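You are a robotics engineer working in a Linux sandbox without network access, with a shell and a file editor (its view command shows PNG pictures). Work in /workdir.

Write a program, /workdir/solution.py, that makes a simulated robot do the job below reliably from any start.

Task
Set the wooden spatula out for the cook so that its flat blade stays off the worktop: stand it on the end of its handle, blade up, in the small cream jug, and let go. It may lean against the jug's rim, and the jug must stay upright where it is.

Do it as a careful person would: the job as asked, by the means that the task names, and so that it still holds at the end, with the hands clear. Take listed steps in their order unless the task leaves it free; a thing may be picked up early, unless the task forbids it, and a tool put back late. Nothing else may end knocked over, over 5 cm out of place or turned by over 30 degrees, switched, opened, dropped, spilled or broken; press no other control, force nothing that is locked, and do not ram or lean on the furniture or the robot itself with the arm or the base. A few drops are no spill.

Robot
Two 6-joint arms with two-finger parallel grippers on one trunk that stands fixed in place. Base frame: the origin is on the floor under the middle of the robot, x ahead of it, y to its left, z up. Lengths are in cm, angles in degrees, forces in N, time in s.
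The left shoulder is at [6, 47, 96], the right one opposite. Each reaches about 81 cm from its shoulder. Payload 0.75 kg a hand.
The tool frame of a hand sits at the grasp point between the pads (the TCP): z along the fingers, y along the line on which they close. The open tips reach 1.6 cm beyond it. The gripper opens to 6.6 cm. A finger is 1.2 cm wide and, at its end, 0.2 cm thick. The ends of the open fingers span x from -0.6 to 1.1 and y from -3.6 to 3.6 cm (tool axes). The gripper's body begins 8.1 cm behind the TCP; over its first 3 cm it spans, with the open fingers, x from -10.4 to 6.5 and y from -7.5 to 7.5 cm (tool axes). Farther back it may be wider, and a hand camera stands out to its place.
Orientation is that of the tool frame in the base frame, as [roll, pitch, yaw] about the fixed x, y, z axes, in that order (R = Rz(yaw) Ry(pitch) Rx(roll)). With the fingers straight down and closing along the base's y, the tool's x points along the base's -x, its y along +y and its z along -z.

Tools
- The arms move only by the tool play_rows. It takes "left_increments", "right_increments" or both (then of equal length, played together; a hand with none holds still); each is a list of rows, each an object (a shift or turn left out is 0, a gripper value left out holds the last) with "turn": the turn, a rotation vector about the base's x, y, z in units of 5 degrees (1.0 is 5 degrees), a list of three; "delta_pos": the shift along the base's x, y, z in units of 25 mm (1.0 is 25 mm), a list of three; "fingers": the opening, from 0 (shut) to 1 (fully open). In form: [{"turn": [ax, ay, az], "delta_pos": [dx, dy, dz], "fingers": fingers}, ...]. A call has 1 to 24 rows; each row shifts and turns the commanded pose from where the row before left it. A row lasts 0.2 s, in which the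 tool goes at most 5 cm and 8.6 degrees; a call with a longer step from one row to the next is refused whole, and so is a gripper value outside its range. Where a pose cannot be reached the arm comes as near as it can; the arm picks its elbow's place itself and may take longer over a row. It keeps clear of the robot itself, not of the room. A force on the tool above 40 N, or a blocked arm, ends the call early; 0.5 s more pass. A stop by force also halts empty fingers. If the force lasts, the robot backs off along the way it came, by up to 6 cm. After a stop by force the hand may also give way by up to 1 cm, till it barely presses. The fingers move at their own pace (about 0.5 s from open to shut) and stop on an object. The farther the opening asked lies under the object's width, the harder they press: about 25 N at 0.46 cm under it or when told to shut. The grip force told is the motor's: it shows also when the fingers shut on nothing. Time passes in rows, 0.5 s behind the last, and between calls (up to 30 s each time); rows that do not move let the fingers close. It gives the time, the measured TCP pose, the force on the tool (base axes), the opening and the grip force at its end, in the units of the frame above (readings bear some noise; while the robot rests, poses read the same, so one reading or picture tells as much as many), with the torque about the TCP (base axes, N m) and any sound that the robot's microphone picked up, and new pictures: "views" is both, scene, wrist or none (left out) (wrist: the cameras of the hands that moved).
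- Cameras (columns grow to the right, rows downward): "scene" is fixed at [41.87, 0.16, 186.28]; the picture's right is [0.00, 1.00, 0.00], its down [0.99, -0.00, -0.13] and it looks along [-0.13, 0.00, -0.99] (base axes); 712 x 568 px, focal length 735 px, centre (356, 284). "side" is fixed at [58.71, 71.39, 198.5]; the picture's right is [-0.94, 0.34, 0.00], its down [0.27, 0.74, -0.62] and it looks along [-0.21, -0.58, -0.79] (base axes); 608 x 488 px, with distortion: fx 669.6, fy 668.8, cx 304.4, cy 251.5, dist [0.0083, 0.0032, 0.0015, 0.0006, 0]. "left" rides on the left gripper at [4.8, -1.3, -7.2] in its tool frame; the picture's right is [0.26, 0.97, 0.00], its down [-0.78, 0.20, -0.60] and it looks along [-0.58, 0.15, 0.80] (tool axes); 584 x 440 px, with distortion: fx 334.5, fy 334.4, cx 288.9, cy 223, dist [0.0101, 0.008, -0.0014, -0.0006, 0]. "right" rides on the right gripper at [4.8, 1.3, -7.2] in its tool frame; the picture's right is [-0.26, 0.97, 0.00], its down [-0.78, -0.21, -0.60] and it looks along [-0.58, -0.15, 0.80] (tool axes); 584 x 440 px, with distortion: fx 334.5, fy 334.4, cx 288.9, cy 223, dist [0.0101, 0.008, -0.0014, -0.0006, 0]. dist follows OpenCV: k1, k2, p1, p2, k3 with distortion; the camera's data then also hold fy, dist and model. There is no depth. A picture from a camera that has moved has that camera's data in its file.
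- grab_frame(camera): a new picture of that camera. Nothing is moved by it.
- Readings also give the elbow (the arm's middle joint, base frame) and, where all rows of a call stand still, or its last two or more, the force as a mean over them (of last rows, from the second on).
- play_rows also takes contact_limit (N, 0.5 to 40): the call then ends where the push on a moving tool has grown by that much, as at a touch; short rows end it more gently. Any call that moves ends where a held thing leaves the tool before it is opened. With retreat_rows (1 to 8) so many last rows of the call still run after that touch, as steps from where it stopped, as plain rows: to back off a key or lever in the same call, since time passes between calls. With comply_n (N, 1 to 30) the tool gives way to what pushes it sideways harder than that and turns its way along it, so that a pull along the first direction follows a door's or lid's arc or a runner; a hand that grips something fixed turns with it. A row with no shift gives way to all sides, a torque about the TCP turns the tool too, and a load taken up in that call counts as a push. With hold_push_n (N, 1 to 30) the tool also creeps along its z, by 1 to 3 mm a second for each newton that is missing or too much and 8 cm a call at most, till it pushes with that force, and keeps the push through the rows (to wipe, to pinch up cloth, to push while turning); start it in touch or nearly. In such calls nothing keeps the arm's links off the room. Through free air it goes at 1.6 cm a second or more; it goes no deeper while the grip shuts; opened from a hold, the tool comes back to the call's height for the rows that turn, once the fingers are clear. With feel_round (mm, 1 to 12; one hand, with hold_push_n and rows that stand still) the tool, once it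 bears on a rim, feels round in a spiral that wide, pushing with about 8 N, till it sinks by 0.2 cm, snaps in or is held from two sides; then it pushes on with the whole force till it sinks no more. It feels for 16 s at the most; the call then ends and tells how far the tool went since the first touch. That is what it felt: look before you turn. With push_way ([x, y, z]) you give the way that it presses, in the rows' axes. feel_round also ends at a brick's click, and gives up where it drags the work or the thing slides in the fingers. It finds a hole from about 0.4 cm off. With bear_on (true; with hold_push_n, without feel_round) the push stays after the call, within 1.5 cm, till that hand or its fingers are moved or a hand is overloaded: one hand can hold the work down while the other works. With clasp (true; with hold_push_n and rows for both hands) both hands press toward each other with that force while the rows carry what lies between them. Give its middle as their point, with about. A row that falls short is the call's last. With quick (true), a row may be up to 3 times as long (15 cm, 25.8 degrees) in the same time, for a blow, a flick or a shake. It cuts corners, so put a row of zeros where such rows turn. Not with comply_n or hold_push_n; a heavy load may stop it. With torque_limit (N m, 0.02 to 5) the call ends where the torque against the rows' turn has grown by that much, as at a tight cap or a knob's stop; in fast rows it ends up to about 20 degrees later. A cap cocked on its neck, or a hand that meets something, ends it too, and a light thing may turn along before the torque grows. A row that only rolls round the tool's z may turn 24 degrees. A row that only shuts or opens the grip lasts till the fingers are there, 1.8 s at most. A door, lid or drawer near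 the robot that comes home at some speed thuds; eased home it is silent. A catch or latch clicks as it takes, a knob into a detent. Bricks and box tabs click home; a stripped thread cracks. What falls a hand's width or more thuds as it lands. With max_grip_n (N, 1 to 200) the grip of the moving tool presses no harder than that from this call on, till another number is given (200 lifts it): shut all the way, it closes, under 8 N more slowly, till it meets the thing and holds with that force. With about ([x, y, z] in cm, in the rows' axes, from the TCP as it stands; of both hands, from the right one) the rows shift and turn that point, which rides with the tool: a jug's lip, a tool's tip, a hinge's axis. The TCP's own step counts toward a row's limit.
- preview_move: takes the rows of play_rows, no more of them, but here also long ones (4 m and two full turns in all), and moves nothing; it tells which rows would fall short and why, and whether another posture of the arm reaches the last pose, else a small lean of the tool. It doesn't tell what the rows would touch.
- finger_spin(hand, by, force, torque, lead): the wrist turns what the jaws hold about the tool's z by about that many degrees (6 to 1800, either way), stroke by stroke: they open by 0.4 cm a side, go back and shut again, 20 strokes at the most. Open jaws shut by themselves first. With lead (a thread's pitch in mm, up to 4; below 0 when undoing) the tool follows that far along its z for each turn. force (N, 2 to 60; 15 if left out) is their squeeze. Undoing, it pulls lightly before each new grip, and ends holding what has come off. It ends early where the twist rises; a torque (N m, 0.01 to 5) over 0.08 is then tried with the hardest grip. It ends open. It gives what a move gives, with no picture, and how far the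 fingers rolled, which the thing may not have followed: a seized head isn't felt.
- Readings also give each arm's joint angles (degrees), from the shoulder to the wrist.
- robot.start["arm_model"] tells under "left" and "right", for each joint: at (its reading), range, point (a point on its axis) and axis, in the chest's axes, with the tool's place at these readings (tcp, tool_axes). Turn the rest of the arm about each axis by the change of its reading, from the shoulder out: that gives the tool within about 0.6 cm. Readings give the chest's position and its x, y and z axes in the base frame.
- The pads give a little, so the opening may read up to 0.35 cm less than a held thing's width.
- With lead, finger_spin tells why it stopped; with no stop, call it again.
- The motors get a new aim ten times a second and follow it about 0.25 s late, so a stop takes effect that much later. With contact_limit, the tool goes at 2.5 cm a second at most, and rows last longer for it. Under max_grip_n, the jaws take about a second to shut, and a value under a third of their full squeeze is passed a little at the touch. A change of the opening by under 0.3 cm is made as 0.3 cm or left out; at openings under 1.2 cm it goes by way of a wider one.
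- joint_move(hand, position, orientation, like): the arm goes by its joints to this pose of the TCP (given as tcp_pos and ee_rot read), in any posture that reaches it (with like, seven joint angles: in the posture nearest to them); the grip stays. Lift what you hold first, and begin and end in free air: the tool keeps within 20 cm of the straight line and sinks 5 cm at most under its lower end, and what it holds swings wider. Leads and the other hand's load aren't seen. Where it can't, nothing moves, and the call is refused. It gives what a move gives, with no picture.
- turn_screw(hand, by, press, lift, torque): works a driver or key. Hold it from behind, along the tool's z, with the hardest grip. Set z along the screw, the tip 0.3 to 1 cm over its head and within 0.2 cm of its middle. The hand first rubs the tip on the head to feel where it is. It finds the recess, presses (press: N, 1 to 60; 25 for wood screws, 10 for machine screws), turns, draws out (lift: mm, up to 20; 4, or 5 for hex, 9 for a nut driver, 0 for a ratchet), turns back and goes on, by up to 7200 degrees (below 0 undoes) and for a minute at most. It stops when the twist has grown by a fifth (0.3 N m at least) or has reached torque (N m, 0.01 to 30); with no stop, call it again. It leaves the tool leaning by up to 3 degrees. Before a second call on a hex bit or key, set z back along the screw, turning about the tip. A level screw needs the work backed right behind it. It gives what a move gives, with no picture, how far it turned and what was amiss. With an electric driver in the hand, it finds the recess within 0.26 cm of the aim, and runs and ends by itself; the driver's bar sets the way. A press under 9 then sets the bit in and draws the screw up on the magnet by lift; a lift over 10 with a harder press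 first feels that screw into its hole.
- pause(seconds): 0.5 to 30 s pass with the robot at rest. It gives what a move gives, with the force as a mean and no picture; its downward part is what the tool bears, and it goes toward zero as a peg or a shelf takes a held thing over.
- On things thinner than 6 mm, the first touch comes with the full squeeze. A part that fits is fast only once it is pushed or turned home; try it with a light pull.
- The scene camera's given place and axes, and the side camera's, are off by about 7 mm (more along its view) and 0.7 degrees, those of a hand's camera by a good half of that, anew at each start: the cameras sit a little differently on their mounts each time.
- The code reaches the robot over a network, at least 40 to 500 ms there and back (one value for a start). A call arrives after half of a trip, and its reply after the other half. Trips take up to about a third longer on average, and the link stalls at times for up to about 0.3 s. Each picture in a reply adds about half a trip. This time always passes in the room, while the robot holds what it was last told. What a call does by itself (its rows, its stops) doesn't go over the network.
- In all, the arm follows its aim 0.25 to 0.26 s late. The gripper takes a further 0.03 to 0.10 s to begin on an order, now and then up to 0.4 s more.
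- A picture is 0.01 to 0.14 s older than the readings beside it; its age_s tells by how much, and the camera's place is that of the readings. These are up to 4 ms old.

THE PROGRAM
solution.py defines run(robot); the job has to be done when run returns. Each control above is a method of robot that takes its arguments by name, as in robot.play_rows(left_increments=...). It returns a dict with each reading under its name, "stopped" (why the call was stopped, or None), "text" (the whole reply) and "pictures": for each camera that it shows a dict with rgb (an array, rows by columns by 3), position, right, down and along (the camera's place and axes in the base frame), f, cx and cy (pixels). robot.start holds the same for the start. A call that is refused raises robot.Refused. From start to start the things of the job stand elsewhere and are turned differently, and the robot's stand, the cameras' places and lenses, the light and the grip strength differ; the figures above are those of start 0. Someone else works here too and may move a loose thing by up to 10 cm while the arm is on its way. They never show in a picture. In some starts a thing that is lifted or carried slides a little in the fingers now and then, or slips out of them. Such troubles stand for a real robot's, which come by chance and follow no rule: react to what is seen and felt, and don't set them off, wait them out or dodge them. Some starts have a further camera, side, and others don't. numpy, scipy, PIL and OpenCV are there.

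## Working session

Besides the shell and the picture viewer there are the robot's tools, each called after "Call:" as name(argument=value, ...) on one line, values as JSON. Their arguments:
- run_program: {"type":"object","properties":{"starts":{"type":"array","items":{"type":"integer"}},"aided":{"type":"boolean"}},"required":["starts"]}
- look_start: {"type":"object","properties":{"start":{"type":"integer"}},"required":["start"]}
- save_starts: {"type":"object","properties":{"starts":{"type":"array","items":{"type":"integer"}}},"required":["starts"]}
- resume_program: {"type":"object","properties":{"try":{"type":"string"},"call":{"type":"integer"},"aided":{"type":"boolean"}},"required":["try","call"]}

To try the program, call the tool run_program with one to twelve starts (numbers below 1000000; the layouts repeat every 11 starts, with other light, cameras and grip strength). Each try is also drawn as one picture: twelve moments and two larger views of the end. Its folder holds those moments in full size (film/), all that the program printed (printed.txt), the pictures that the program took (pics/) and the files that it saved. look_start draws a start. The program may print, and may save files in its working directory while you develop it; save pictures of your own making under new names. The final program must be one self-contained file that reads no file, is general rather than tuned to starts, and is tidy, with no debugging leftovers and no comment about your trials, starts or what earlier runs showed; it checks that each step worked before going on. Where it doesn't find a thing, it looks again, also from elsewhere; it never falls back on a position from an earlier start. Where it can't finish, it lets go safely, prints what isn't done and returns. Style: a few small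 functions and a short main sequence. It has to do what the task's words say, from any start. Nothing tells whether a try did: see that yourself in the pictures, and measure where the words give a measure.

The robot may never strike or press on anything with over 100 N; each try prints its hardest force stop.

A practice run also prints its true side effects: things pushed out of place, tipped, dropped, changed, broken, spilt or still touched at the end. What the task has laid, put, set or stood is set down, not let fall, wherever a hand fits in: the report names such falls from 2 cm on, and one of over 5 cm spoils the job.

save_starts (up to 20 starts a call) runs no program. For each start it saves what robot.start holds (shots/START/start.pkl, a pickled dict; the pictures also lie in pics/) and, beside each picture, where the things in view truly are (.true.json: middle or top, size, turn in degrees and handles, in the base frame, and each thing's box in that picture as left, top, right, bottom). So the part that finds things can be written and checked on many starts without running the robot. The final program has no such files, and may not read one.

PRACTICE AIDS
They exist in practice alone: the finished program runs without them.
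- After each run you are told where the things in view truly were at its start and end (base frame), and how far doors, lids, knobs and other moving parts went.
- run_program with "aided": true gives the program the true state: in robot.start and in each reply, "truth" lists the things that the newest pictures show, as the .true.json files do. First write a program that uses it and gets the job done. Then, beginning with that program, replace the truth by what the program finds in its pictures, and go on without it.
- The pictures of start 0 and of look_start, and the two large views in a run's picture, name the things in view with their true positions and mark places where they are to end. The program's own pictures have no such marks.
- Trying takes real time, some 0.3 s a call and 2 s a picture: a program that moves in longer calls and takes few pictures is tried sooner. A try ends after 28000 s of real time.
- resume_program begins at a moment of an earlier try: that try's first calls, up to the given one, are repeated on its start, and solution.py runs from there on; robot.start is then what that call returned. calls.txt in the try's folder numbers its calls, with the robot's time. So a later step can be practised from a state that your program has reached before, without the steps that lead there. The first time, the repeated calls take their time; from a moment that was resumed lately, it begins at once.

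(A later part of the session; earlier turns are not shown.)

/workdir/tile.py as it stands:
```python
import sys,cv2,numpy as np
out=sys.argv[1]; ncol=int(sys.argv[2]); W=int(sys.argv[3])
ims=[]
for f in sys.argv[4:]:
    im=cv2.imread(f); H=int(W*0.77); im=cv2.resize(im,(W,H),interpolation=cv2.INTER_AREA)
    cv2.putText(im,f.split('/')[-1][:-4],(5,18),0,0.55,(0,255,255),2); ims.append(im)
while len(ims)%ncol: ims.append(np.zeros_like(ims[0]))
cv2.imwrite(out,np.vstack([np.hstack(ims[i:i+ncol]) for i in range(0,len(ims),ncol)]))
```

```bash
cd /workdir; cut -c1-190 runs/005_start3/printed.txt | head -230
```

```text
   TRUTH wooden spatula [45.4, 16.2, 92.9] -166.0 0
   TRUTH milk jug [46.7, -2.3, 97.3] 21.0 0
      t=3.4 l p=[ 28.86  38.11 116.21] err=[-0.1  0.2  0.7] gap=6.59 F=[-0.2, -0.8, 6.4] q=[  6 -21  94  20 105 -45]  
      t=7.2 r p=[ 28.58 -37.96 116.41] err=[-0.3 -0.1  1. ] gap=6.59 F=[0.0, 1.4, 7.0] q=[  6 -22  94  20 106 -45]  
   support 1.44 [(0.76, [[59.3, 19.3, 92.8], [30.4, 12.4, 92.8]]), (0.69, [[61.0, 18.9, 92.8], [31.9, 13.2, 92.8]]), (0.73, [[60.6, 20.3, 92.8], [31.9, 12.8, 92.8]])]
   support 1.38 [(0.68, [44.3, -3.3, 102.3]), (0.45, [45.5, -3.9, 102.3]), (0.58, [46.0, -2.2, 102.3]), (0.45, [45.8, -5.1, 102.3]), (0.55, [45.5, -3.6, 102.3]), (0.56, [45.4, -2.5, 102.3])]
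plan 0.69 left [18.18  0.    1.03] [60.27 19.52 92.85] -166.85 [ 45.22  -2.92 102.3 ]
      t=27.9 l p=[ 28.99  38.11 115.93] err=[0.  0.2 0.4] gap=6.59 F=[-2.6, 1.2, 0.6] q=[  6 -21  94  20 105 -45]  
      t=33.7 l p=[ 41.76  16.1  103.61] err=[-0.4  0.3  0.1] gap=6.59 F=[-11.3, 11.4, -6.8] q=[  44   12   80   -9   73 -120]  
   wrist 9 0.41 [0.16 0.55 0.  ] -2.25
      t=36.1 l p=[ 41.78  16.07 103.64] err=[-0.4  0.3  0.1] gap=6.59 F=[-9.3, 8.6, -3.7] q=[  44   12   80   -9   73 -120]  
      t=37.5 l p=[42.22 15.26 96.74] err=[-0.3  0.5  0.1] gap=6.59 F=[-10.2, 10.7, -0.9] q=[  45   21   80   -9   73 -122]  
   wrist 2.5 0.36 [0.2  0.01 0.  ] 0.75
      t=40.1 l p=[42.25 15.21 96.65] err=[-0.3  0.4  0. ] gap=4.0 F=[-13.3, 12.2, -3.9] q=[  45   21   80   -9   72 -122]  
      t=41.2 l p=[42.09 15.11 94.92] err=[-0.3  0.3  0. ] gap=4.0 F=[-14.3, 15.9, -5.1] q=[  45   24   79   -8   74 -121]  
      t=42.2 l p=[42.19 14.99 94.87] err=[-0.2  0.2  0.5] gap=4.0 F=[2.4, -2.4, 6.7] q=[  45   24   79   -8   74 -121]  
      t=43.2 l p=[42.22 14.93 94.44] err=[-0.1  0.2  0.6] gap=4.0 F=[3.3, -3.1, 6.8] q=[  45   24   79   -9   73 -121]  
      t=44.2 l p=[42.28 14.87 93.99] err=[-0.1  0.1  0.6] gap=3.97 F=[3.1, -5.1, 12.4] q=[  45   24   79   -9   72 -121]  
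      t=45.3 l p=[42.29 14.86 93.97] err=[-0.1  0.1  1.1] gap=3.94 F=[8.8, -9.3, 19.7] q=[  45   24   80   -9   71 -121]  
      t=46.4 l p=[42.29 14.85 93.95] err=[-0.1  0.1  1.6] gap=3.92 F=[6.0, -6.8, 21.9] q=[  45   24   80   -9   71 -121]  
   touched 0.07
      t=47.7 l p=[42.13 15.08 93.98] err=[-0.2  0.3  0.2] gap=4.02 F=[-12.9, 13.4, -4.0] q=[  45   24   80   -9   72 -121]  
      t=49.5 l p=[42.17 15.09 93.94] err=[-0.2  0.3  0.2] gap=0.97 F=[-7.3, 6.9, 0.8] q=[  45   24   80   -9   72 -121]  
   entry 0.56 (np.float64(-71.83320778702806), 0, np.float64(9.0))
   views ((180, 28, 37), (260, 20, 37))
   TRUTH wooden spatula [45.0, 16.2, 92.9] -166.0 20
      t=52.2 l p=[ 41.75  15.45 103.9 ] err=[0. 0. 0.] gap=0.0 F=[4.2, -3.5, 2.6] q=[  45   12   80   -8   72 -121] stopped in row 5 (left hand): the held thing left the tool; the commanded 
Setback: the spatula slipped out of the fingers
      t=57.9 l p=[ 28.27  38.02 117.54] err=[ 0.7 -0.1  0.4] gap=0.0 F=[11.1, -2.8, 10.2] q=[  8 -24  92  17 105 -43]  
      t=59.0 l p=[ 28.83  38.03 116.55] err=[-0.1  0.1  1.1] gap=0.0 F=[0.6, -1.9, 7.3] q=[  8 -22  93  17 105 -43]  
      t=60.0 r p=[ 28.65 -38.01 116.02] err=[-0.2 -0.2  0.6] gap=6.59 F=[0.3, 1.6, -1.2] q=[  6 -21  94  20 106 -45]  
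   support 1.04 [(0.78, [[58.9, 19.3, 92.8], [30.1, 12.4, 92.8]]), (0.76, [[60.3, 20.3, 92.8], [31.5, 12.8, 92.8]])]
   support 1.08 [(0.69, [44.3, -3.3, 102.3]), (0.45, [45.5, -3.9, 102.3]), (0.58, [46.0, -2.2, 102.3]), (0.57, [45.4, -2.3, 102.3])]
plan 0.71 left [18.18  0.    1.03] [59.59 19.78 92.85] -166.01 [ 45.14  -2.67 102.3 ]
      t=81.9 l p=[ 28.83  38.05 116.24] err=[-0.1  0.1  0.7] gap=6.59 F=[-7.2, 0.7, -7.6] q=[  8 -21  93  17 105 -43]  
      t=87.4 l p=[ 41.28  16.06 104.17] err=[-0.3  0.3  0.7] gap=6.59 F=[-6.6, 6.8, -0.8] q=[  45   10   83   -9   70 -118]  
   wrist 9 0.43 [ 0.02  0.58 -0.  ] -2.25
      t=89.9 l p=[ 41.3   16.03 104.15] err=[-0.3  0.3  0.7] gap=6.59 F=[-6.3, 7.1, -0.2] q=[  45   10   83   -9   70 -118]  
      t=91.4 l p=[41.89 15.04 97.01] err=[-0.2  0.3  0.4] gap=6.59 F=[-13.3, 13.2, -5.8] q=[  45   19   82   -9   70 -120]  
   wrist 2.5 0.38 [0. 0. 0.] 0.0
      t=94.0 l p=[41.89 14.98 96.96] err=[-0.2  0.2  0.3] gap=4.0 F=[-12.0, 13.7, -5.1] q=[  45   19   82   -9   70 -120]  
      t=95.0 l p=[41.81 15.07 95.38] err=[-0.3  0.3  0.5] gap=4.0 F=[-13.6, 13.1, -3.9] q=[  45   22   81   -9   71 -120]  
      t=96.1 l p=[41.89 14.97 95.16] err=[-0.2  0.2  0.8] gap=4.0 F=[-3.5, 3.5, 4.0] q=[  45   22   81   -9   71 -120]  
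      t=97.1 l p=[42.   14.84 94.77] err=[-0.1  0.   0.9] gap=4.0 F=[2.5, -3.5, 6.7] q=[  45   22   82   -9   70 -120]  
      t=98.2 l p=[42.02 14.82 94.27] err=[-0.1  0.   0.9] gap=4.0 F=[1.2, -2.6, 8.4] q=[  45   22   82   -9   69 -120]  
      t=99.2 l p=[42.04 14.82 93.96] err=[-0.   0.   1.1] gap=4.02 F=[5.1, -6.3, 13.0] q=[  45   23   83   -9   69 -120]  
      t=100.3 l p=[42.05 14.81 93.96] err=[-0.  -0.   1.6] gap=4.05 F=[6.6, -9.2, 20.7] q=[  45   22   83   -9   68 -120]  
   touched 0.08
      t=101.5 l p=[41.8  15.02 94.06] err=[-0.3  0.2  0.3] gap=4.0 F=[-15.0, 13.0, -3.9] q=[  45   22   83   -9   69 -120]  
      t=102.9 l p=[41.82 15.03 94.14] err=[-0.3  0.2  0.4] gap=0.97 F=[-14.0, 13.0, 0.9] q=[  45   22   82   -9   70 -120]  
   entry 0.56 (np.float64(-71.7569249284275), 0, np.float64(9.0))
   views ((180, 28, 37), (260, 20, 37))
   TRUTH wooden spatula [44.2, 15.8, 92.9] -173.0 20
      t=106.1 l p=[ 40.71  15.53 109.69] err=[0. 0. 0.] gap=0.0 F=[4.2, -4.2, 5.7] q=[  45    5   81   -7   70 -119] stopped in row 7 (left hand): the held thing left the tool; the commanded
Setback: the spatula slipped out of the fingers
      t=111.5 l p=[ 28.81  37.99 116.52] err=[-0.1  0.1  1. ] gap=0.0 F=[0.6, -2.0, 4.7] q=[  8 -22  93  17 105 -44]  
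      t=112.5 r p=[ 28.63 -38.03 116.01] err=[-0.2 -0.2  0.6] gap=6.59 F=[-0.2, -0.3, -0.2] q=[  6 -21  94  20 106 -45]  
   support 1.04 [(0.79, [[58.3, 17.4, 92.8], [28.9, 13.6, 92.8]]), (0.75, [[59.7, 18.3, 92.8], [30.3, 14.1, 92.8]])]
   support 1.08 [(0.69, [44.3, -3.3, 102.3]), (0.45, [45.5, -3.9, 102.3]), (0.57, [46.0, -2.2, 102.3]), (0.57, [45.4, -2.5, 102.3])]
plan 0.69 left [18.18  0.    1.03] [58.99 17.8  92.85] -172.39 [ 45.13  -2.74 102.3 ]
      t=135.2 l p=[ 28.86  38.07 116.21] err=[-0.1  0.1  0.7] gap=6.59 F=[-2.6, 0.4, -0.6] q=[  8 -22  94  17 105 -44]  
      t=140.9 l p=[ 40.22  16.4  104.88] err=[-0.2  0.5  0.2] gap=6.59 F=[-8.9, 9.9, -3.3] q=[  45    6   87   -8   68 -124]  
      t=142.0 l p=[ 40.45  16.14 103.91] err=[-0.1  0.3  0.4] gap=6.59 F=[-6.3, 5.0, -0.6] q=[  45    8   86   -8   67 -124]  
   wrist 9 0.44 [-0.26  0.61  0.  ] -2.25
      t=144.4 l p=[ 40.44  16.1  103.79] err=[-0.1  0.3  0.3] gap=6.59 F=[-6.4, 6.9, -2.5] q=[  45    8   86   -8   67 -124]  
      t=145.9 l p=[41.07 15.2  96.82] err=[-0.3  0.4  0.2] gap=6.59 F=[-12.4, 13.9, -5.0] q=[  45   17   85   -8   68 -126]  
   wrist 2.5 0.38 [0. 0. 0.] 0.0
      t=148.4 l p=[41.09 15.15 96.83] err=[-0.2  0.4  0.2] gap=4.0 F=[-9.3, 10.2, -3.2] q=[  45   17   85   -8   68 -126]  
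      t=149.4 l p=[41.05 15.21 95.06] err=[-0.3  0.4  0.2] gap=4.0 F=[-13.4, 14.2, -4.4] q=[  45   20   85   -8   69 -126]  
      t=150.4 l p=[41.12 15.15 94.9 ] err=[-0.2  0.3  0.5] gap=4.0 F=[-4.6, 3.9, 4.1] q=[  45   20   84   -8   68 -126]  
      t=151.7 l p=[41.2  15.02 94.54] err=[-0.1  0.2  0.7] gap=4.0 F=[-1.1, 1.5, 4.4] q=[  45   20   85   -8   68 -126]  
      t=152.7 l p=[41.19 15.06 94.19] err=[-0.1  0.2  0.8] gap=4.0 F=[2.9, -2.2, 6.4] q=[  45   21   85   -8   67 -126]  
      t=153.8 l p=[41.19 15.01 93.95] err=[-0.1  0.2  1.1] gap=4.05 F=[5.4, -6.6, 16.1] q=[  46   21   85   -8   67 -126]  
      t=154.8 l p=[41.2  15.01 93.96] err=[-0.1  0.2  1.6] gap=4.08 F=[4.1, -6.7, 21.4] q=[  46   20   86   -8   66 -126]  
   touched 0.08
      t=156.1 l p=[40.96 15.27 93.99] err=[-0.3  0.4  0.2] gap=4.0 F=[-13.2, 13.1, -4.5] q=[  46   20   86   -8   68 -126]  
      t=157.5 l p=[40.95 15.22 94.01] err=[-0.4  0.4  0.3] gap=0.97 F=[-11.9, 10.8, -0.7] q=[  45   20   86   -8   68 -126]  
   entry 0.56 (np.float64(-71.7950293509344), 0, np.float64(9.0))
   views ((180, 28, 37), (260, 20, 37))
   TRUTH wooden spatula [44.5, 2.3, 120.7] -132.0 80
      t=163.7 l p=[ 43.03   2.09 123.82] err=[-0.2  0.1 -0.3] gap=0.97 F=[-16.5, 13.3, -10.9] q=[ 41  13  63  40  48 -65]  
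   TRUTH wooden spatula [46.1, -0.7, 124.4] 18.0 88
      t=166.3 l p=[ 46.01   0.33 127.89] err=[ 0.  -0.1 -0.4] gap=0.97 F=[-17.3, 14.3, -13.1] q=[ 39  19  55  55  41 -46]  
      t=168.5 r p=[ 39.91 -29.42 115.08] err=[-0.5 -0.4  0.4] gap=6.59 F=[-14.7, -3.6, -9.6] q=[  9   2  77  37 100 -67]  
   jug 0.63 [ 45.51  -2.9  103.32]
   handle 0.59 [ 45.23  -1.74 110.46] [0.19 0.05 0.98]
      t=176.2 r p=[ 19.72  -2.88 119.01] err=[-0.3 -0.3  0.7] gap=6.59 F=[0.6, -2.1, 1.8] q=[ 83  15  50 -25  99  73]  
   jug 0.77 [ 43.38  -5.12 100.44]
   handle 0.43 [ 43.45  -3.48 107.56] [0.11 0.06 0.99]
   sight [-0.15  1.64  7.12] res 0.13 axis [0.19 0.06 0.98] turned [-0.02  4.3  -0.26] L [18.83  0.    1.03]
   TRUE offset [-0.86  1.53  7.63] error [ 0.71  0.1  -0.5 ] axis error [ 2.28  0.63 -0.42]
   moved 2.24 slid 1.55
   TRUTH wooden spatula [45.9, -2.4, 121.7] 10.0 88
      t=180.1 l p=[ 45.59  -1.52 125.22] err=[ 0.1 -0.   0.3] gap=0.97 F=[4.6, -2.1, 7.0] q=[ 42  19  59  55  37 -50]  
   jug 0.72 [ 43.09  -5.13 100.72]
   handle 0.29 [ 44.4   -3.51 108.96] [ 0.15 -0.07  0.99]
   TRUTH wooden spatula [45.9, -2.5, 121.4] 8.0 88
      t=187.5 r p=[ 40.17 -29.08 115.07] err=[-0.2 -0.1  0.4] gap=6.59 F=[6.3, 2.3, 8.3] q=[ 10   3  77  37  99 -67]  
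   jug 0.63 [ 45.52  -2.72 103.23]
   handle 0.59 [ 44.99  -3.12 107.26] [0.17 0.03 0.98]
   sight [0.61 1.07 5.93] res 3.48 axis [ 0.15 -0.07  0.99] turned [ 5.55 -0.07 -0.85] L [17.11 -0.    1.03]
   TRUE offset [-0.81  0.21  4.25] error [1.43 0.86 1.67] axis error [ 1.95 -4.69 -0.38]
   moved 1.0 slid 2.39
   TRUTH wooden spatula [45.3, -2.1, 120.0] 46.0 93
      t=191.4 l p=[ 45.01  -0.85 123.24] err=[ 0.1 -0.2  0. ] gap=0.97 F=[6.6, -4.2, 7.1] q=[ 42  15  72  75  31 -69]  
   jug 0.63 [ 45.52  -2.86 103.27]
   handle 0.59 [ 44.74  -2.8  105.47] [0.14 0.03 0.99]
   TRUTH wooden spatula [45.4, -2.1, 119.7] 45.0 93
      t=198.9 r p=[ 19.71  -2.68 118.73] err=[-0.3 -0.1  0.4] gap=6.59 F=[-0.8, -21.2, -17.0] q=[ 83  15  49 -25  99  72]  
   jug 0.73 [ 43.32  -5.14 100.46]
   handle 0.47 [ 41.28  -5.72 103.68] [0.15 0.12 0.98]
   sight [-0.9  -0.69  2.47] res 0.0 axis [0.16 0.12 0.98] turned [-4.99  0.35  0.78] L [18.9  -0.    1.03]
   TRUE offset [-1.51 -0.82  2.77] error [ 0.61  0.13 -0.3 ] axis error [ 1.79  0.15 -0.28]
   moved 1.0 slid 2.32
   TRUTH wooden spatula [46.0, -2.3, 121.3] 12.0 88
      t=203.0 l p=[ 45.69  -1.37 124.81] err=[-0.   0.  -0.2] gap=0.97 F=[-14.1, 10.8, -8.0] q=[ 42  19  60  57  36 -51]  
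   jug 0.73 [ 43.24  -5.12 100.56]
   handle 0.3 [ 44.35  -3.34 108.58] [ 0.16 -0.07  0.98]
      t=210.3 r p=[ 39.82 -29.   115.72] err=[-0.6 -0.   1. ] gap=6.59 F=[1.8, 2.1, 6.4] q=[ 10   2  76  37  99 -67]  
   jug 0.64 [ 45.51  -2.65 103.13]
   handle 0.65 [ 45.21  -2.76 107.08] [0.17 0.03 0.99]
   sight [0.77 1.25 5.71] res 3.26 axis [ 0.14 -0.07  0.99] turned [ 5.28 -1.   -0.84] L [16.9  -0.    1.02]
   TRUE offset [-0.68  0.17  4.25] error [1.46 1.08 1.46] axis error [ 1.71 -5.7  -0.32]
   moved 0.95 slid 2.56
   TRUTH wooden spatula [45.3, -2.1, 120.0] 46.0 93
      t=214.2 l p=[ 45.07  -0.8  123.24] err=[ 0.1 -0.1  0.2] gap=0.97 F=[4.3, -2.6, 6.2] q=[ 42  15  72  76  31 -69]  
   jug 0.64 [ 45.5   -2.86 103.32]
   handle 0.64 [ 44.66  -2.87 105.49] [0.14 0.03 0.99]
   TRUTH wooden spatula [45.4, -2.1, 119.7] 44.0 93
      t=222.4 r p=[ 19.78  -2.64 118.69] err=[-0.3 -0.   0.4] gap=6.59 F=[-1.9, -21.2, -18.5] q=[ 83  16  49 -25  99  73]  
   jug 0.73 [ 43.39  -5.15 100.46]
   handle 0.51 [ 41.3   -5.91 103.63] [0.15 0.14 0.98]
   sight [-1.   -0.86  2.48] res 0.04 axis [0.16 0.14 0.98] turned [-6.14  0.64  0.93] L [18.98 -0.01  1.02]
   TRUE offset [-1.54 -1.09  2.81] error [ 0.53  0.23 -0.33] axis error [ 1.81  0.45 -0.33]
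   moved 1.2 slid 2.77
   TRUTH wooden spatula [46.0, -2.4, 121.7] 7.0 88
      t=226.6 l p=[ 45.79  -1.48 125.3 ] err=[-0.   0.2  0.3] gap=0.97 F=[0.8, 0.2, 5.0] q=[ 42  20  58  54  38 -49]  
   jug 0.75 [ 43.31  -5.1  100.52]
   handle 0.47 [ 42.43  -4.66 105.13] [0.15 0.03 0.99]
      t=234.4 r p=[ 39.99 -29.15 115.59] err=[-0.4 -0.2  0.9] gap=6.59 F=[2.8, 0.9, 7.1] q=[ 10   2  76  37  99 -67]  
   jug 0.63 [ 45.56  -2.82 103.25]
   handle 0.62 [ 45.22  -3.03 107.39] [0.17 0.03 0.98]
   sight [-0.18  0.36  4.06] res 0.17 axis [0.17 0.03 0.98] turned [ 0.06  1.14 -0.05] L [19.22 -0.01  1.02]
   TRUE offset [-0.58  0.46  4.45] error [ 0.41 -0.09 -0.39] axis error [ 3.44  1.85 -0.53]
   moved 0.39 slid 0.45
   TRUTH wooden spatula [46.4, -2.8, 120.9] 7.0 88
      t=237.7 l p=[ 46.09  -1.92 124.46] err=[0.1 0.1 0.5] gap=0.97 F=[3.6, -1.1, 7.6] q=[ 42  20  58  55  37 -50]  
   TRUTH wooden spatula [46.4, -3.2, 117.6] 1.0 87
      t=238.9 l p=[ 46.24  -2.32 121.57] err=[ 0.4 -0.3 -0.7] gap=0.95 F=[11.4, -9.1, 7.5] q=[ 42  20  63  60  34 -56]  
   TRUTH wooden spatula [46.4, -3.2, 116.7] -1.0 86
      t=240.0 l p=[ 46.25  -2.36 120.69] err=[ 0.5 -0.6 -1.3] gap=0.95 F=[14.3, -11.1, 7.9] q=[ 42  20  64  61  34 -57]  
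   TRUTH wooden spatula [46.4, -3.2, 114.7] -3.0 86
      t=241.2 l p=[ 46.24  -2.39 118.6 ] err=[ 0.5 -0.7 -1.9] gap=0.95 F=[17.6, -13.2, 3.6] q=[ 42  20  68  65  33 -62]  
   TRUTH wooden spatula [46.5, -3.1, 113.5] -2.0 86
      t=242.5 l p=[ 46.39  -2.26 117.35] err=[ 0.4 -0.6 -1.7] gap=0.95 F=[16.3, -13.6, 3.9] q=[ 42  20  71  69  32 -67]  
   TRUTH wooden spatula [46.5, -3.1, 111.3] 0.0 86
      t=243.7 l p=[ 46.34  -2.17 115.11] err=[ 0.6 -0.3 -1.8] gap=0.95 F=[16.4, -13.4, 2.8] q=[ 42  20  75  76  30 -74]  
   TRUTH wooden spatula [46.1, -3.4, 110.1] 1.0 86
      t=244.9 l p=[ 45.92  -2.46 113.88] err=[ 0.5 -0.3 -1.6] gap=0.95 F=[15.2, -11.8, 2.8] q=[ 42  20  77  80  29 -79]  
   lower [-0.25 -0.06 -1.87]
   TRUTH wooden spatula [45.9, -3.4, 109.2] 2.0 87
      t=245.9 l p=[ 45.68  -2.5  113.01] err=[ 0.4 -0.3 -1.6] gap=0.95 F=[15.5, -12.1, 2.7] q=[ 43  20  79  83  29 -83]  
   lower [-0.03 -0.03 -1.  ]
   TRUTH wooden spatula [45.8, -3.4, 108.8] 4.0 87
      t=247.0 l p=[ 45.59  -2.45 112.53] err=[ 0.3 -0.3 -1.2] gap=0.95 F=[12.8, -10.1, 2.4] q=[ 43  20  80  86  29 -86]  
   lower [ 0.01  0.   -0.52]
   TRUTH wooden spatula [45.7, -3.4, 108.4] 6.0 87
      t=248.0 l p=[ 45.51  -2.44 112.18] err=[ 0.3 -0.3 -1. ] gap=0.95 F=[12.4, -9.5, 2.5] q=[ 43  20  81  88  28 -88]  
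   lower [ 0.04  0.04 -0.16]
      t=249.1 l p=[ 45.47  -2.41 112.01] err=[ 0.2 -0.2 -0.7] gap=0.95 F=[10.6, -8.1, 3.9] q=[ 43  20  82  89  28 -89]  
   lower [0.02 0.08 0.02]
   TRUTH wooden spatula [47.7, -2.8, 107.5] 13.0 86
      t=253.3 l p=[ 45.48  -2.4  111.91] err=[ 0.2 -0.2 -0.8] gap=6.56 F=[-0.1, -0.2, -1.1] q=[ 43  20  82  89  28 -89]  
   TRUTH wooden spatula [45.9, 1.1, 106.8] 69.0 109
      t=256.8 l p=[ 41.28  11.77 114.93] err=[ 0.5 -0.4 -0.8] gap=6.56 F=[13.8, -10.1, 0.6] q=[ 30  -3 107  90  41 -93]  
   jug 0.57 [ 45.49  -2.72 103.28]
   shaft 0.65 [ 0.15 -0.03  0.  ] [ 0.09 -0.02  1.  ]
The spatula stands in the jug.
..............................................................................................................................................................................................
```

View /workdir/runs/005_start3/film.png

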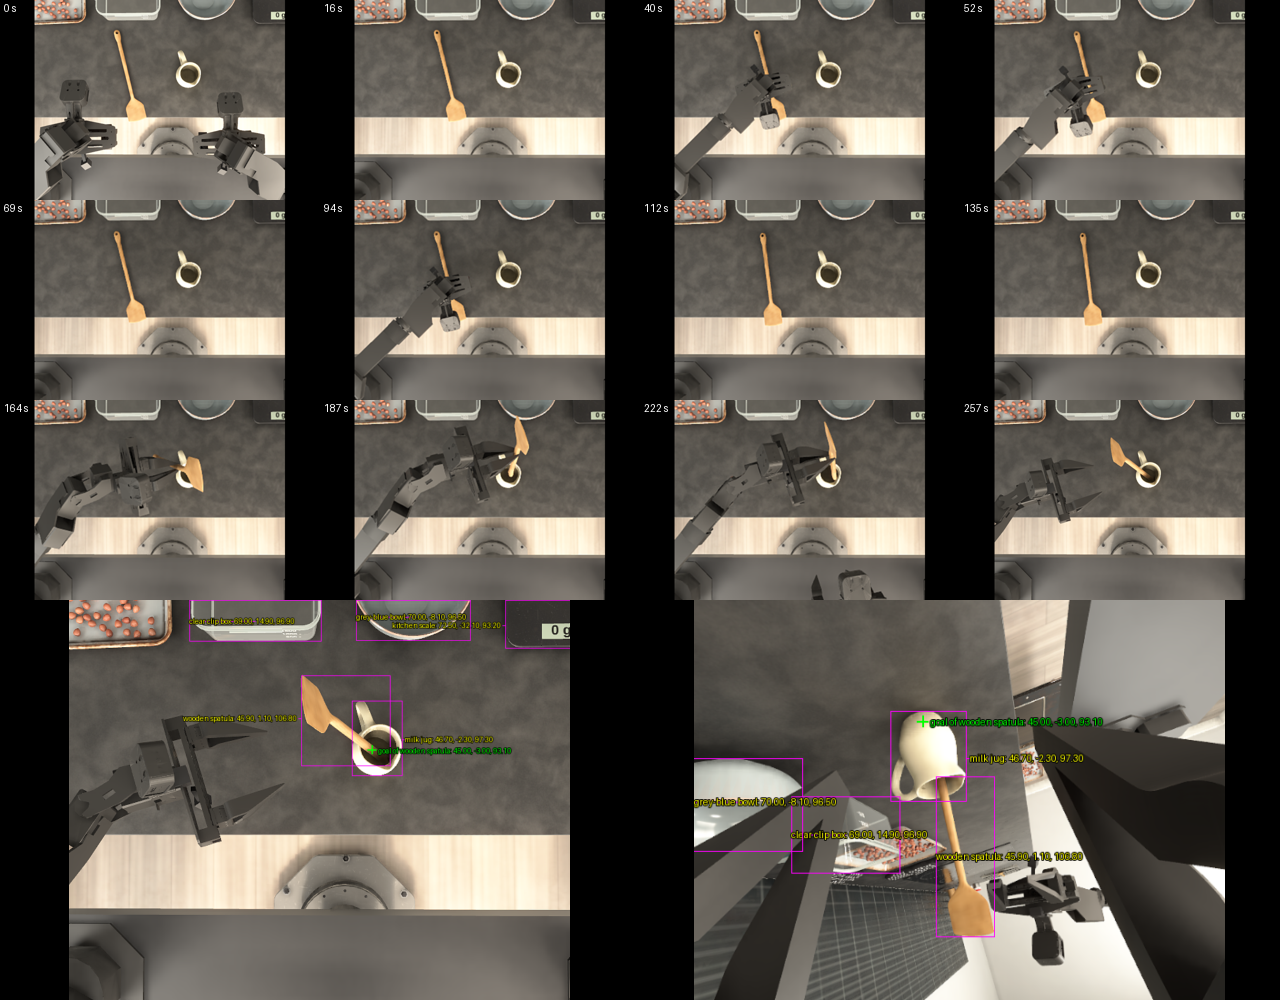

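```bash
cd /workdir; cat > /tmp/a.py <<'E'
import pickle
L=pickle.load(open('runs/005_start3/log.pkl','rb'))
for tag,r in L:
    if r.get('stopped'):
        print(r['text'][:1500]); print([t for t in r.get('truth',[]) if 'spatula' in t['name']])
E
python3 /tmp/a.py; cat dev/e2.py; ls runs/005_start3 runs/005_start3/film; head -30 runs/005_start3/calls.txt
```

```text
t: 52.2
left_tcp_pos: [41.75, 15.45, 103.9]
left_ee_rot: [170.9, -15.2, 13.9]
left_wrist_force: [4.2, -3.5, 2.6]
left_moment: [0.17, 0.26, 0.03]
left_finger_gap: 0.0
left_finger_force: 24.8
left_joint angles: [44.8, 12.4, 0.0, 79.7, -8.5, 72.2, -121.1]
left_elbow: [14.69, 38.39, 124.01]
right_tcp_pos: [28.66, -38.0, 116.03]
right_ee_rot: [167.8, 14.9, -125.3]
right_wrist_force: [0.7, 1.6, -0.5]
right_moment: [0.03, -0.29, -0.12]
right_finger_gap: 6.59
right_finger_force: 0.0
right_joint angles: [6.1, -21.3, 0.0, 94.3, 19.9, 105.7, -44.7]
right_elbow: [0.68, -47.61, 126.1]
left joints allow a turn about the tool's z of: [50.0, -290.0]
chest position: [-0.02, 0.01, 95.99]
chest axes: [[1.0, 0.0, 0.0], [0.0, 1.0, 0.0], [0.0, 0.0, 1.0]]
stopped in row 5 (left hand): the held thing left the tool; the commanded pose is now the measured one
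[{'name': 'wooden spatula', 'centre': [45.0, 16.2, 92.9], 'size': [29.7, 5.7, 1.1], 'yaw': -166.0, 'tilt': 20, 'foot_top_z': [91.3, 94.4], 'handles': [[51.0, 17.7, 92.9]]}]
t: 106.1
left_tcp_pos: [40.71, 15.53, 109.69]
left_ee_rot: [161.3, -18.0, 18.1]
left_wrist_force: [4.2, -4.2, 5.7]
left_moment: [0.27, 0.3, 0.09]
left_finger_gap: 0.0
left_finger_force: 25.2
left_joint angles: [45.0, 4.9, 0.0, 80.6, -7.1, 69.6, -118.9]
left_elbow: [12.01, 41.0, 125.41]
right_tcp_pos: [28.63, -38.02, 116.01]
right_ee_rot: [167.7, 14.8, -125.3]
right_wrist_force: [-0.3, -0.2, -0.4]
right_moment: [0.01, 0.01, -0.01]
right_finger_gap: 6.59
right_finger_force: 0.0
right_joint angles: [6.0, -21.3, 0.0, 94.3, 19.9, 105.8, -44.7]
right_elbow: [0.68, -47.61, 126.1]
left joints allow a turn about the tool's z of: [50.0, -290.0]
chest position: [-0.02, 0.01, 95.99]
chest axes: [[1.0, 0.0, 0.0], [0.0, 1.0, 0.0], [0.0, 0.0, 1.0]]
stopped in row 7 (left hand): the held thing left the tool; the commanded pose is now the measured one
[{'name': 'wooden spatula', 'centre': [44.2, 15.8, 92.9], 'size': [29.7, 5.7, 1.1], 'yaw': -173.0, 'tilt': 20, 'foot_top_z': [91.3, 94.4], 'handles': [[50.2, 16.6, 92.9]]}]

import pickle, random
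def thing(r,name):
    for t in r.get('truth',[]):
        if t['name']==name and 'centre' in t: return t
def snap(robot,cam,tag):
    r=robot.grab_frame(camera=cam); LOG.append((tag,r)); return r
def true_spatula(t):
    c=np.array(t['centre']); a=unit(c-np.array(t['handles'][0])); return c-14.85*a,a
def look(robot,tag):
    sp=j=None
    for cam in ('scene','side'):
        if cam in robot.start['pictures']:
            r=snap(robot,cam,tag); sp=thing(r,'wooden spatula') or sp; j=thing(r,'milk jug') or j
    print(tag,sp and (sp['centre'],sp['yaw'],sp['tilt']),j and (j['centre'],j['yaw'],j['tilt']))
    return sp,j
def flat(sp):
    S=turn('Z',sp['yaw']); return Pose(np.array(sp['centre'])-14.85*S[:,0],S)
def mouth_of(j):
    return np.r_[(np.array(j['centre'])-1.83*turn('Z',j['yaw'])[:,0])[:2],RIM]
def run(robot):
    try: go(robot)
    except Setback as e:
        print('SETBACK',e); look(robot,'after setback')
    finally: pickle.dump(LOG,open('log.pkl','wb'))
def go(robot):
    LOG.append(('start',robot.start))
    arms=[Arm(robot,'left'),Arm(robot,'right')]
    for arm in arms:
        sg=np.sign(arm.shoulder[1])
        arm.park=view_pose(arm,np.array([45,sg*15,TOP]),sg*125,40,45)
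        print('park',arm.park.p,arm.joints(arm.park).round())
        arm.travel(arm.park)
        snap(robot,arm.name,'park')
    sp,j=look(robot,'survey')
    for k in range(3):
        spatula,mouth=flat(sp),mouth_of(j)
        cost,arm,grasp,info=plan_grasp(arms,spatula,mouth); print('plan',cost,info)
        if not np.isfinite(cost): return
        pose=compose(spatula,grasp)
        arm.travel(arm.pose_at(arm.raised(arm.joints(pose),TOP+9)))
        snap(robot,arm.name,'hover')
        sp,j2=look(robot,'hover'); j=j2 or j
        if np.linalg.norm(flat(sp).p-spatula.p)<1: break
    arm.swing([arm.raised(arm.joints(pose),TOP+2.5)])
    snap(robot,arm.name,'low')
    arm.grip(0.6)
    arm.shift(pose.p+0.6*UP-arm.aim.p,twist(pose.R@arm.aim.R.T))
    for k in range(7):
        z=arm.pose.p[2]; arm.shift(-0.5*UP)
        if z-arm.pose.p[2]<0.15: break
    print('touch',arm.pose.p[2],'expected',pose.p[2])
    arm.shift(UP*(arm.pose.p[2]-arm.aim.p[2]))
    arm.grip(0); arm.holding=True
    snap(robot,arm.name,'shut'); sp,j2=look(robot,'shut'); j=j2 or j; mouth=mouth_of(j)
    _,heading,lean=plan_entry(arm,grasp,mouth)
    helper=arms[arm.name=='left']
    hv=compose(upright(mouth,heading,lean,4),grasp)
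    views=plan_views(helper,hv,mouth)
    helper.travel(views[0]); snap(robot,helper.name,'jugonly')
    held=inverse(grasp)
    arm.travel(hv,np.r_[HAND,place(held,np.array([[0,0,0],[LENGTH,3,0],[LENGTH,-3,0]]))])
    def measure(tag,cam):
        r=snap(robot,cam,tag); t=thing(r,'wooden spatula'); jj=thing(r,'milk jug')
        if t is None: print('no truth'); return None,None
        tip,a=true_spatula(t); rd=compose(arm.pose,held)
        print(tag,'tip',tip.round(2),'tip true-read',(tip-rd.p).round(2),'axis true-read deg',np.degrees(a-rd.R[:,0]).round(1),'tilt',t['tilt'],'jug',jj and (jj['centre'],jj['tilt']))
        return tip,jj
    measure('view0',helper.name); look(robot,'over')
    helper.travel(views[1])
    tip,jj=measure('view1',helper.name); mouth=mouth_of(jj or j)
    for h in (2.5,1.5,-2,-6,-8.5,-9.3):
        arm.shift(upright(mouth,heading,lean,h).p-tip)
        tip,_=measure(f'h{h}',helper.name); print('    off',(tip-upright(mouth,heading,lean,h).p).round(2))
    arm.holding=False
    arm.play([{'fingers':f} for f in np.linspace(0.2,1,10)])
    measure('open',helper.name)
    back=arm.aim.R[:,2].copy(); back[2]=0
    arm.shift(-12*unit(back)+2*UP)
    measure('back',helper.name); look(robot,'end')
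runs/005_start3:
calls.txt
film
film.png
log.pkl
pics
printed.txt
solution.py

runs/005_start3/film:
00_0s.png
01_16s.png
02_40s.png
03_52s.png
04_69s.png
05_94s.png
06_112s.png
07_135s.png
08_164s.png
09_187s.png
10_222s.png
11_257s.png
1 3.4 s play_rows
2 7.2 s play_rows
3 7.6 s grab_frame
4 11.4 s grab_frame
5 15.8 s grab_frame
6 20.2 s grab_frame
7 27.9 s play_rows
8 33.7 s play_rows
9 33.9 s grab_frame
10 36.1 s play_rows
11 37.5 s play_rows
12 37.8 s grab_frame
13 40.1 s play_rows
14 41.2 s play_rows
15 42.2 s play_rows
16 43.2 s play_rows
17 44.2 s play_rows
18 45.3 s play_rows
19 46.4 s play_rows
20 47.7 s play_rows
21 49.5 s play_rows
22 52.2 s play_rows
23 57.9 s play_rows
24 59.0 s play_rows
25 60.0 s play_rows
26 60.3 s grab_frame
27 64.7 s grab_frame
28 69.3 s grab_frame
29 74.2 s grab_frame
30 81.9 s play_rows
```

```bash
cd /workdir; for s in 0 1 2; do echo == $s; grep -v '^      t=\|^\.\.\.\|lower\|TRUTH wood' runs/005_start$s/printed.txt | cut -c1-170; done
```

```text
== 0
   TRUTH milk jug [37.9, -13.7, 97.3] -57.0 0
   support 1.66 [(0.78, [[55.8, 25.9, 92.8], [32.2, 7.9, 92.8]]), (0.63, [[57.6, 32.1, 92.8], [35.2, 12.8, 92.8]]), (0.52, [[57.0, 26.7, 92.8], [31.3, 12.0, 92.8]]), (0.7
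   support 0.85 [(0.61, [36.1, -13.1, 102.3]), (0.47, [38.4, -8.8, 102.3]), (0.49, [38.8, -9.2, 102.3]), (0.42, [38.8, -8.3, 102.3]), (0.5, [36.1, -12.3, 102.3]), (0.46, 
plan 0.76 left [18.18  0.    1.03] [56.44 27.76 92.85] -143.22 [ 36.86 -11.77 102.3 ]
   wrist 9 0.34 [-0.07  1.3   0.  ] -5.25
   wrist 2.5 0.3 [ 0.17 -0.02  0.  ] 1.5
   touched 0.05
   entry 0.68 (np.float64(-82.2855185462665), 0, np.float64(9.0))
   views ((180, 36, 37), (260, 20, 37))
   jug 0.58 [ 38.07 -12.49 103.6 ]
   handle 0.64 [ 36.23 -10.35 112.67] [0.21 0.04 0.98]
   jug 0.7 [ 35.06 -10.93 102.48]
   handle 0.55 [ 36.33  -8.49 110.14] [ 0.14 -0.03  0.99]
   sight [-1.77  2.06  9.23] res 0.25 axis [ 0.2  -0.02  0.98] turned [ 4.42  4.02 -0.8 ] L [16.86  0.    1.03]
   TRUE offset [-1.53  2.48  9.56] error [-0.24 -0.41 -0.33] axis error [-1.9  -3.1   0.44]
   moved 0.34 slid 2.22
   jug 0.7 [ 34.84 -10.82 102.62]
   handle 0.6 [ 36.8  -10.54 105.74] [0.15 0.03 0.99]
   jug 0.57 [ 38.15 -12.34 103.6 ]
   handle 0.67 [ 38.54 -11.39 107.24] [0.16 0.01 0.99]
   sight [0.33 0.18 4.05] res 0.28 axis [0.17 0.03 0.99] turned [-0.87  0.7   0.13] L [17.05  0.    1.03]
   TRUE offset [0.49 0.6  4.37] error [-0.16 -0.41 -0.32] axis error [-1.62 -1.97  0.4 ]
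   moved 0.49 slid 0.37
   jug 0.54 [ 38.12 -12.58 103.69]
   shaft 0.76 [ 1.47 -0.31  0.  ] [ 0.33 -0.1   0.94]
The spatula stands in the jug.
== 1
   TRUTH milk jug [49.5, -5.1, 97.3] 137.0 0
   support 1.41 [(0.75, [[48.8, 2.8, 92.8], [44.0, 32.1, 92.8]]), (0.54, [[50.4, 5.7, 92.8], [45.6, 35.1, 92.8]]), (0.72, [[49.7, 4.4, 92.8], [45.3, 33.8, 92.8]])]
   support 1.26 [(0.56, [49.5, -7.3, 102.3]), (0.56, [49.5, -7.3, 102.3]), (0.43, [48.3, -5.7, 102.3]), (0.48, [48.5, -4.6, 102.3]), (0.41, [52.0, -7.2, 102.3]), (0.61, [
plan 0.83 left [18.18  0.    1.03] [49.22  4.12 92.85] 99.34 [ 49.91  -5.42 102.3 ]
   wrist 9 0.37 [ 0.08 -1.77 -0.  ] -2.25
   wrist 2.5 0.38 [6.11 1.44 0.  ] 1.5
Setback: the spatula is not where it was seen
   support 1.49 [(0.79, [[47.1, 9.4, 92.8], [42.3, 38.7, 92.8]]), (0.6, [[48.8, 12.2, 92.8], [44.0, 41.6, 92.8]]), (0.78, [[47.9, 11.7, 92.8], [43.2, 41.0, 92.8]])]
   support 1.25 [(0.56, [49.5, -7.3, 102.3]), (0.56, [49.5, -7.3, 102.3]), (0.43, [48.3, -5.7, 102.3]), (0.48, [48.5, -4.6, 102.3]), (0.42, [51.9, -6.9, 102.3]), (0.61, [
plan 0.83 left [18.18  0.    1.03] [47.67 10.95 92.85] 99.4 [ 49.91  -5.43 102.3 ]
   wrist 9 0.4 [ 0.29 -1.62  0.  ] 0.0
   wrist 2.5 0.37 [-0.45  0.55  0.  ] -1.5
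   touched -0.06
   entry 0.75 (np.float64(-70.04717149677415), 8, np.float64(9.0))
   views ((180, 28, 37), (260, 20, 37))
   jug 0.58 [ 49.6   -5.79 102.6 ]
   handle 0.63 [ 48.47  -4.85 109.32] [0.02 0.22 0.97]
   jug 0.59 [ 51.35  -6.23 102.71]
   handle 0.54 [ 49.33  -6.09 110.1 ] [0.04 0.35 0.94]
   sight [-1.22  0.12  7.  ] res 0.09 axis [0.04 0.34 0.94] turned [-7.63 -0.88  0.65] L [19.88 -0.    1.03]
   TRUE offset [-1.15 -0.16  7.44] error [-0.07  0.28 -0.44] axis error [-2.38  1.91 -0.51]
   moved 2.5 slid 2.99
   jug 0.58 [ 51.59  -6.2  102.54]
   handle 0.46 [ 53.53  -4.42 109.32] [0.13 0.17 0.98]
   jug 0.57 [ 49.58  -5.7  102.54]
   handle 0.6 [ 48.92  -6.78 105.05] [0.14 0.16 0.98]
   sight [0.4  0.88 4.54] res 3.93 axis [0.14 0.17 0.98] turned [-0.12  0.49 -0.07] L [17.5  -0.    1.03]
   TRUE offset [-0.36  0.65  2.25] error [0.76 0.23 2.3 ] axis error [-1.58  3.03 -0.2 ]
   moved 0.49 slid 2.38
   jug 0.51 [ 49.55  -5.87 102.63]
   handle 0.57 [ 49.07  -8.18 103.32] [0.12 0.17 0.98]
   jug 0.54 [ 51.64  -6.13 102.43]
   handle 0.43 [ 49.93  -6.51 103.11] [0.12 0.16 0.98]
   sight [-0.17 -0.41 -0.23] res 0.01 axis [0.11 0.16 0.98] turned [ 0.45 -0.32 -0.  ] L [20.05 -0.    1.03]
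   TRUE offset [-0.46 -0.45  0.15] error [ 0.29  0.04 -0.38] axis error [-2.8   2.76  0.01]
   moved 0.34 slid 2.56
   jug 0.56 [ 51.51  -6.16 102.63]
   handle 0.44 [ 53.13  -4.63 109.26] [0.13 0.15 0.98]
   jug 0.57 [ 49.63  -5.75 102.63]
   handle 0.62 [ 48.74  -7.08 105.5 ] [0.12 0.17 0.98]
   sight [0.13 0.74 4.62] res 3.58 axis [0.12 0.15 0.98] turned [ 0.96 -0.4  -0.05] L [17.68 -0.    1.02]
   TRUE offset [-0.53  0.45  2.71] error [0.66 0.3  1.91] axis error [-1.65  2.15 -0.07]
   moved 0.12 slid 2.38
   jug 0.51 [ 49.65  -5.78 102.54]
   handle 0.56 [ 49.39  -7.85 104.17] [0.11 0.18 0.98]
   jug 0.55 [ 51.78  -6.17 102.31]
   handle 0.46 [ 50.01  -6.91 103.05] [0.12 0.18 0.98]
   sight [-0.26 -0.62  0.46] res 0.79 axis [0.11 0.18 0.98] turned [-0.16 -0.9   0.18] L [19.59 -0.    1.02]
   TRUE offset [-0.36 -0.79  0.08] error [0.09 0.16 0.38] axis error [-3.27  2.65  0.03]
   moved 0.63 slid 1.92
   jug 0.58 [ 51.41  -6.15 102.6 ]
   handle 0.46 [ 50.79  -5.78 104.68] [0.12 0.17 0.98]
   jug 0.56 [ 49.59  -5.6  102.47]
   handle 0.61 [ 48.72  -6.67 105.6 ] [0.14 0.16 0.98]
   sight [-0.73  0.42  2.36] res 0.29 axis [0.14 0.18 0.97] turned [-0.52  1.03 -0.11] L [19.69 -0.    1.02]
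   TRUE offset [-0.69  0.18  3.05] error [-0.04  0.24 -0.69] axis error [-2.03  1.69  0.06]
   moved 0.36 slid 0.41
   jug 0.52 [ 49.62  -5.89 102.63]
   shaft 0.65 [ 0.59 -0.1   0.  ] [ 0.09 -0.02  1.  ]
The spatula stands in the jug.
== 2
   TRUTH milk jug [39.7, -2.0, 97.3] 66.0 0
   support 1.11 [(0.72, [[37.4, 15.1, 92.8], [56.2, 38.0, 92.8]]), (0.62, [[36.1, 6.9, 92.8], [55.3, 29.4, 92.8]]), (0.46, [[36.3, 15.0, 92.8], [56.2, 37.0, 92.8]]), (0.6
   support 1.32 [(0.69, [39.6, -2.3, 102.3]), (0.7, [39.6, -2.3, 102.3]), (0.56, [39.1, -6.7, 102.3]), (0.46, [39.4, -7.0, 102.3]), (0.5, [39.3, -6.7, 102.3]), (0.73, [39
plan 0.56 left [18.18  0.    1.03] [36.79 14.52 92.85] 50.31 [ 39.27  -3.25 102.3 ]
   wrist 9 0.38 [-0.54 -0.58  0.  ] -2.25
   wrist 2.5 0.29 [-4.53 -1.36  0.  ] -0.75
Setback: the spatula is not where it was seen
   support 1.26 [(0.75, [[33.5, 6.4, 92.8], [53.0, 28.8, 92.8]]), (0.5, [[32.3, -1.0, 92.8], [52.1, 21.1, 92.8]]), (0.56, [[32.1, 7.6, 92.8], [53.4, 28.3, 92.8]]), (0.7, 
   support 1.35 [(0.69, [39.6, -2.3, 102.3]), (0.7, [39.6, -2.3, 102.3]), (0.56, [39.2, -6.7, 102.3]), (0.46, [39.4, -7.0, 102.3]), (0.44, [40.1, -5.0, 102.3]), (0.73, [3
plan 0.57 left [18.18  0.    1.03] [32.94  6.38 92.85] 47.85 [ 39.08  -3.17 102.3 ]
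   wrist 9 0.41 [-0.68 -0.9   0.  ] -1.5
   wrist 2.5 0.38 [-0.5   0.06  0.  ] 0.75
   touched -0.23
   entry 0.48 (np.float64(-76.59040293115123), -8, np.float64(9.0))
   views ((180, 28, 37), (260, 28, 37))
   jug 0.64 [ 40.21  -4.41 101.59]
   handle 0.66 [ 38.45  -2.98 108.5 ] [ 0.15 -0.05  0.99]
   jug 0.65 [ 39.73  -2.57 103.37]
   handle 0.58 [ 38.44  -2.21 110.46] [ 0.15 -0.02  0.99]
   sight [-1.94  0.35  7.35] res 0.02 axis [ 0.16 -0.02  0.99] turned [-2.07  0.45  0.34] L [18.47 -0.    1.03]
   TRUE offset [-1.27  0.67  7.54] error [-0.67 -0.32 -0.19] axis error [-2.13 -0.99  0.37]
   moved 0.94 slid 0.73
   jug 0.63 [ 39.56  -2.64 103.53]
   handle 0.56 [ 40.06  -2.31 106.6 ] [ 0.19 -0.1   0.98]
   jug 0.66 [ 40.26  -4.08 101.37]
   handle 0.67 [ 40.15  -3.91 105.17] [ 0.19 -0.1   0.98]
   sight [-0.11  0.37  3.52] res 0.22 axis [ 0.19 -0.1   0.98] turned [-0.01 -0.21 -0.02] L [18.61 -0.    1.03]
   TRUE offset [0.25 0.23 3.82] error [-0.36  0.14 -0.31] axis error [-3.14 -2.05  0.52]
   moved 0.36 slid 0.16
   jug 0.62 [ 40.19  -4.3  101.58]
   shaft 0.71 [ 2.05 -0.44  0.  ] [ 0.39 -0.15  0.91]
The spatula stands in the jug.
```

```bash
cd /workdir; ls runs/005_start3/pics/*.png runs/005_start1/pics/*.png | xargs -n 8 echo; cat > /tmp/a.py <<'E'
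import pickle
L=pickle.load(open('runs/005_start3/log.pkl','rb'))
last=None
for tag,r in L:
    t=[(t['centre'],t['yaw'],t['tilt']) for t in r.get('truth',[]) if 'spatula' in t['name']]
    if t and t!=last: print(r['t'],t); last=t
    if r['t']>165: break
E
python3 /tmp/a.py
```

```text
runs/005_start1/pics/000_left.png runs/005_start1/pics/000_right.png runs/005_start1/pics/000_scene.png runs/005_start1/pics/000_side.png runs/005_start1/pics/004_scene.png runs/005_start1/pics/005_right.png runs/005_start1/pics/006_left.png runs/005_start1/pics/008_side.png
runs/005_start1/pics/014_left.png runs/005_start1/pics/018_left.png runs/005_start1/pics/023_scene.png runs/005_start1/pics/024_right.png runs/005_start1/pics/025_left.png runs/005_start1/pics/027_side.png runs/005_start1/pics/033_left.png runs/005_start1/pics/037_left.png
runs/005_start1/pics/053_right.png runs/005_start1/pics/056_right.png runs/005_start1/pics/058_right.png runs/005_start1/pics/061_right.png runs/005_start1/pics/063_right.png runs/005_start1/pics/066_right.png runs/005_start1/pics/068_right.png runs/005_start1/pics/071_right.png
runs/005_start1/pics/073_right.png runs/005_start1/pics/076_right.png runs/005_start1/pics/078_right.png runs/005_start1/pics/081_right.png runs/005_start1/pics/094_right.png runs/005_start3/pics/000_left.png runs/005_start3/pics/000_right.png runs/005_start3/pics/000_scene.png
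runs/005_start3/pics/000_side.png runs/005_start3/pics/004_scene.png runs/005_start3/pics/005_right.png runs/005_start3/pics/006_left.png runs/005_start3/pics/008_side.png runs/005_start3/pics/013_left.png runs/005_start3/pics/016_left.png runs/005_start3/pics/034_scene.png
runs/005_start3/pics/035_right.png runs/005_start3/pics/036_left.png runs/005_start3/pics/038_side.png runs/005_start3/pics/043_left.png runs/005_start3/pics/046_left.png runs/005_start3/pics/063_scene.png runs/005_start3/pics/064_right.png runs/005_start3/pics/065_left.png
runs/005_start3/pics/067_side.png runs/005_start3/pics/072_left.png runs/005_start3/pics/076_left.png runs/005_start3/pics/091_right.png runs/005_start3/pics/094_right.png runs/005_start3/pics/096_right.png runs/005_start3/pics/099_right.png runs/005_start3/pics/101_right.png
runs/005_start3/pics/104_right.png runs/005_start3/pics/106_right.png runs/005_start3/pics/109_right.png runs/005_start3/pics/111_right.png runs/005_start3/pics/114_right.png runs/005_start3/pics/116_right.png runs/005_start3/pics/119_right.png runs/005_start3/pics/134_right.png
0.0 [([45.4, 16.2, 92.9], -166.0, 0)]Traceback (most recent call last):
  File "/tmp/a.py", line 7, in <module>
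    if r['t']>165: break
       ~^^^^^
KeyError: 't'
```

```bash
cd /workdir; python3 tile.py v/a.png 3 584 runs/005_start3/pics/{096,099,104}_right.png runs/005_start1/pics/{058,061,066}_right.png; sed -i "s/print(r\['t'\],t)/print(r.get('t'),t)/; s/r\['t'\]>165/r.get('t',0)>165/" /tmp/a.py; python3 /tmp/a.py
```

```text
0.0 [([45.4, 16.2, 92.9], -166.0, 0)]
49.5 [([45.5, 16.2, 92.9], -167.0, 5)]
52.2 [([45.0, 16.2, 92.9], -166.0, 20)]
106.1 [([44.2, 15.8, 92.9], -173.0, 20)]
157.5 [([44.2, 16.0, 92.9], -173.0, 15)]
163.7 [([44.5, 2.3, 120.7], -132.0, 80)]
166.3 [([46.1, -0.7, 124.4], 18.0, 88)]
```

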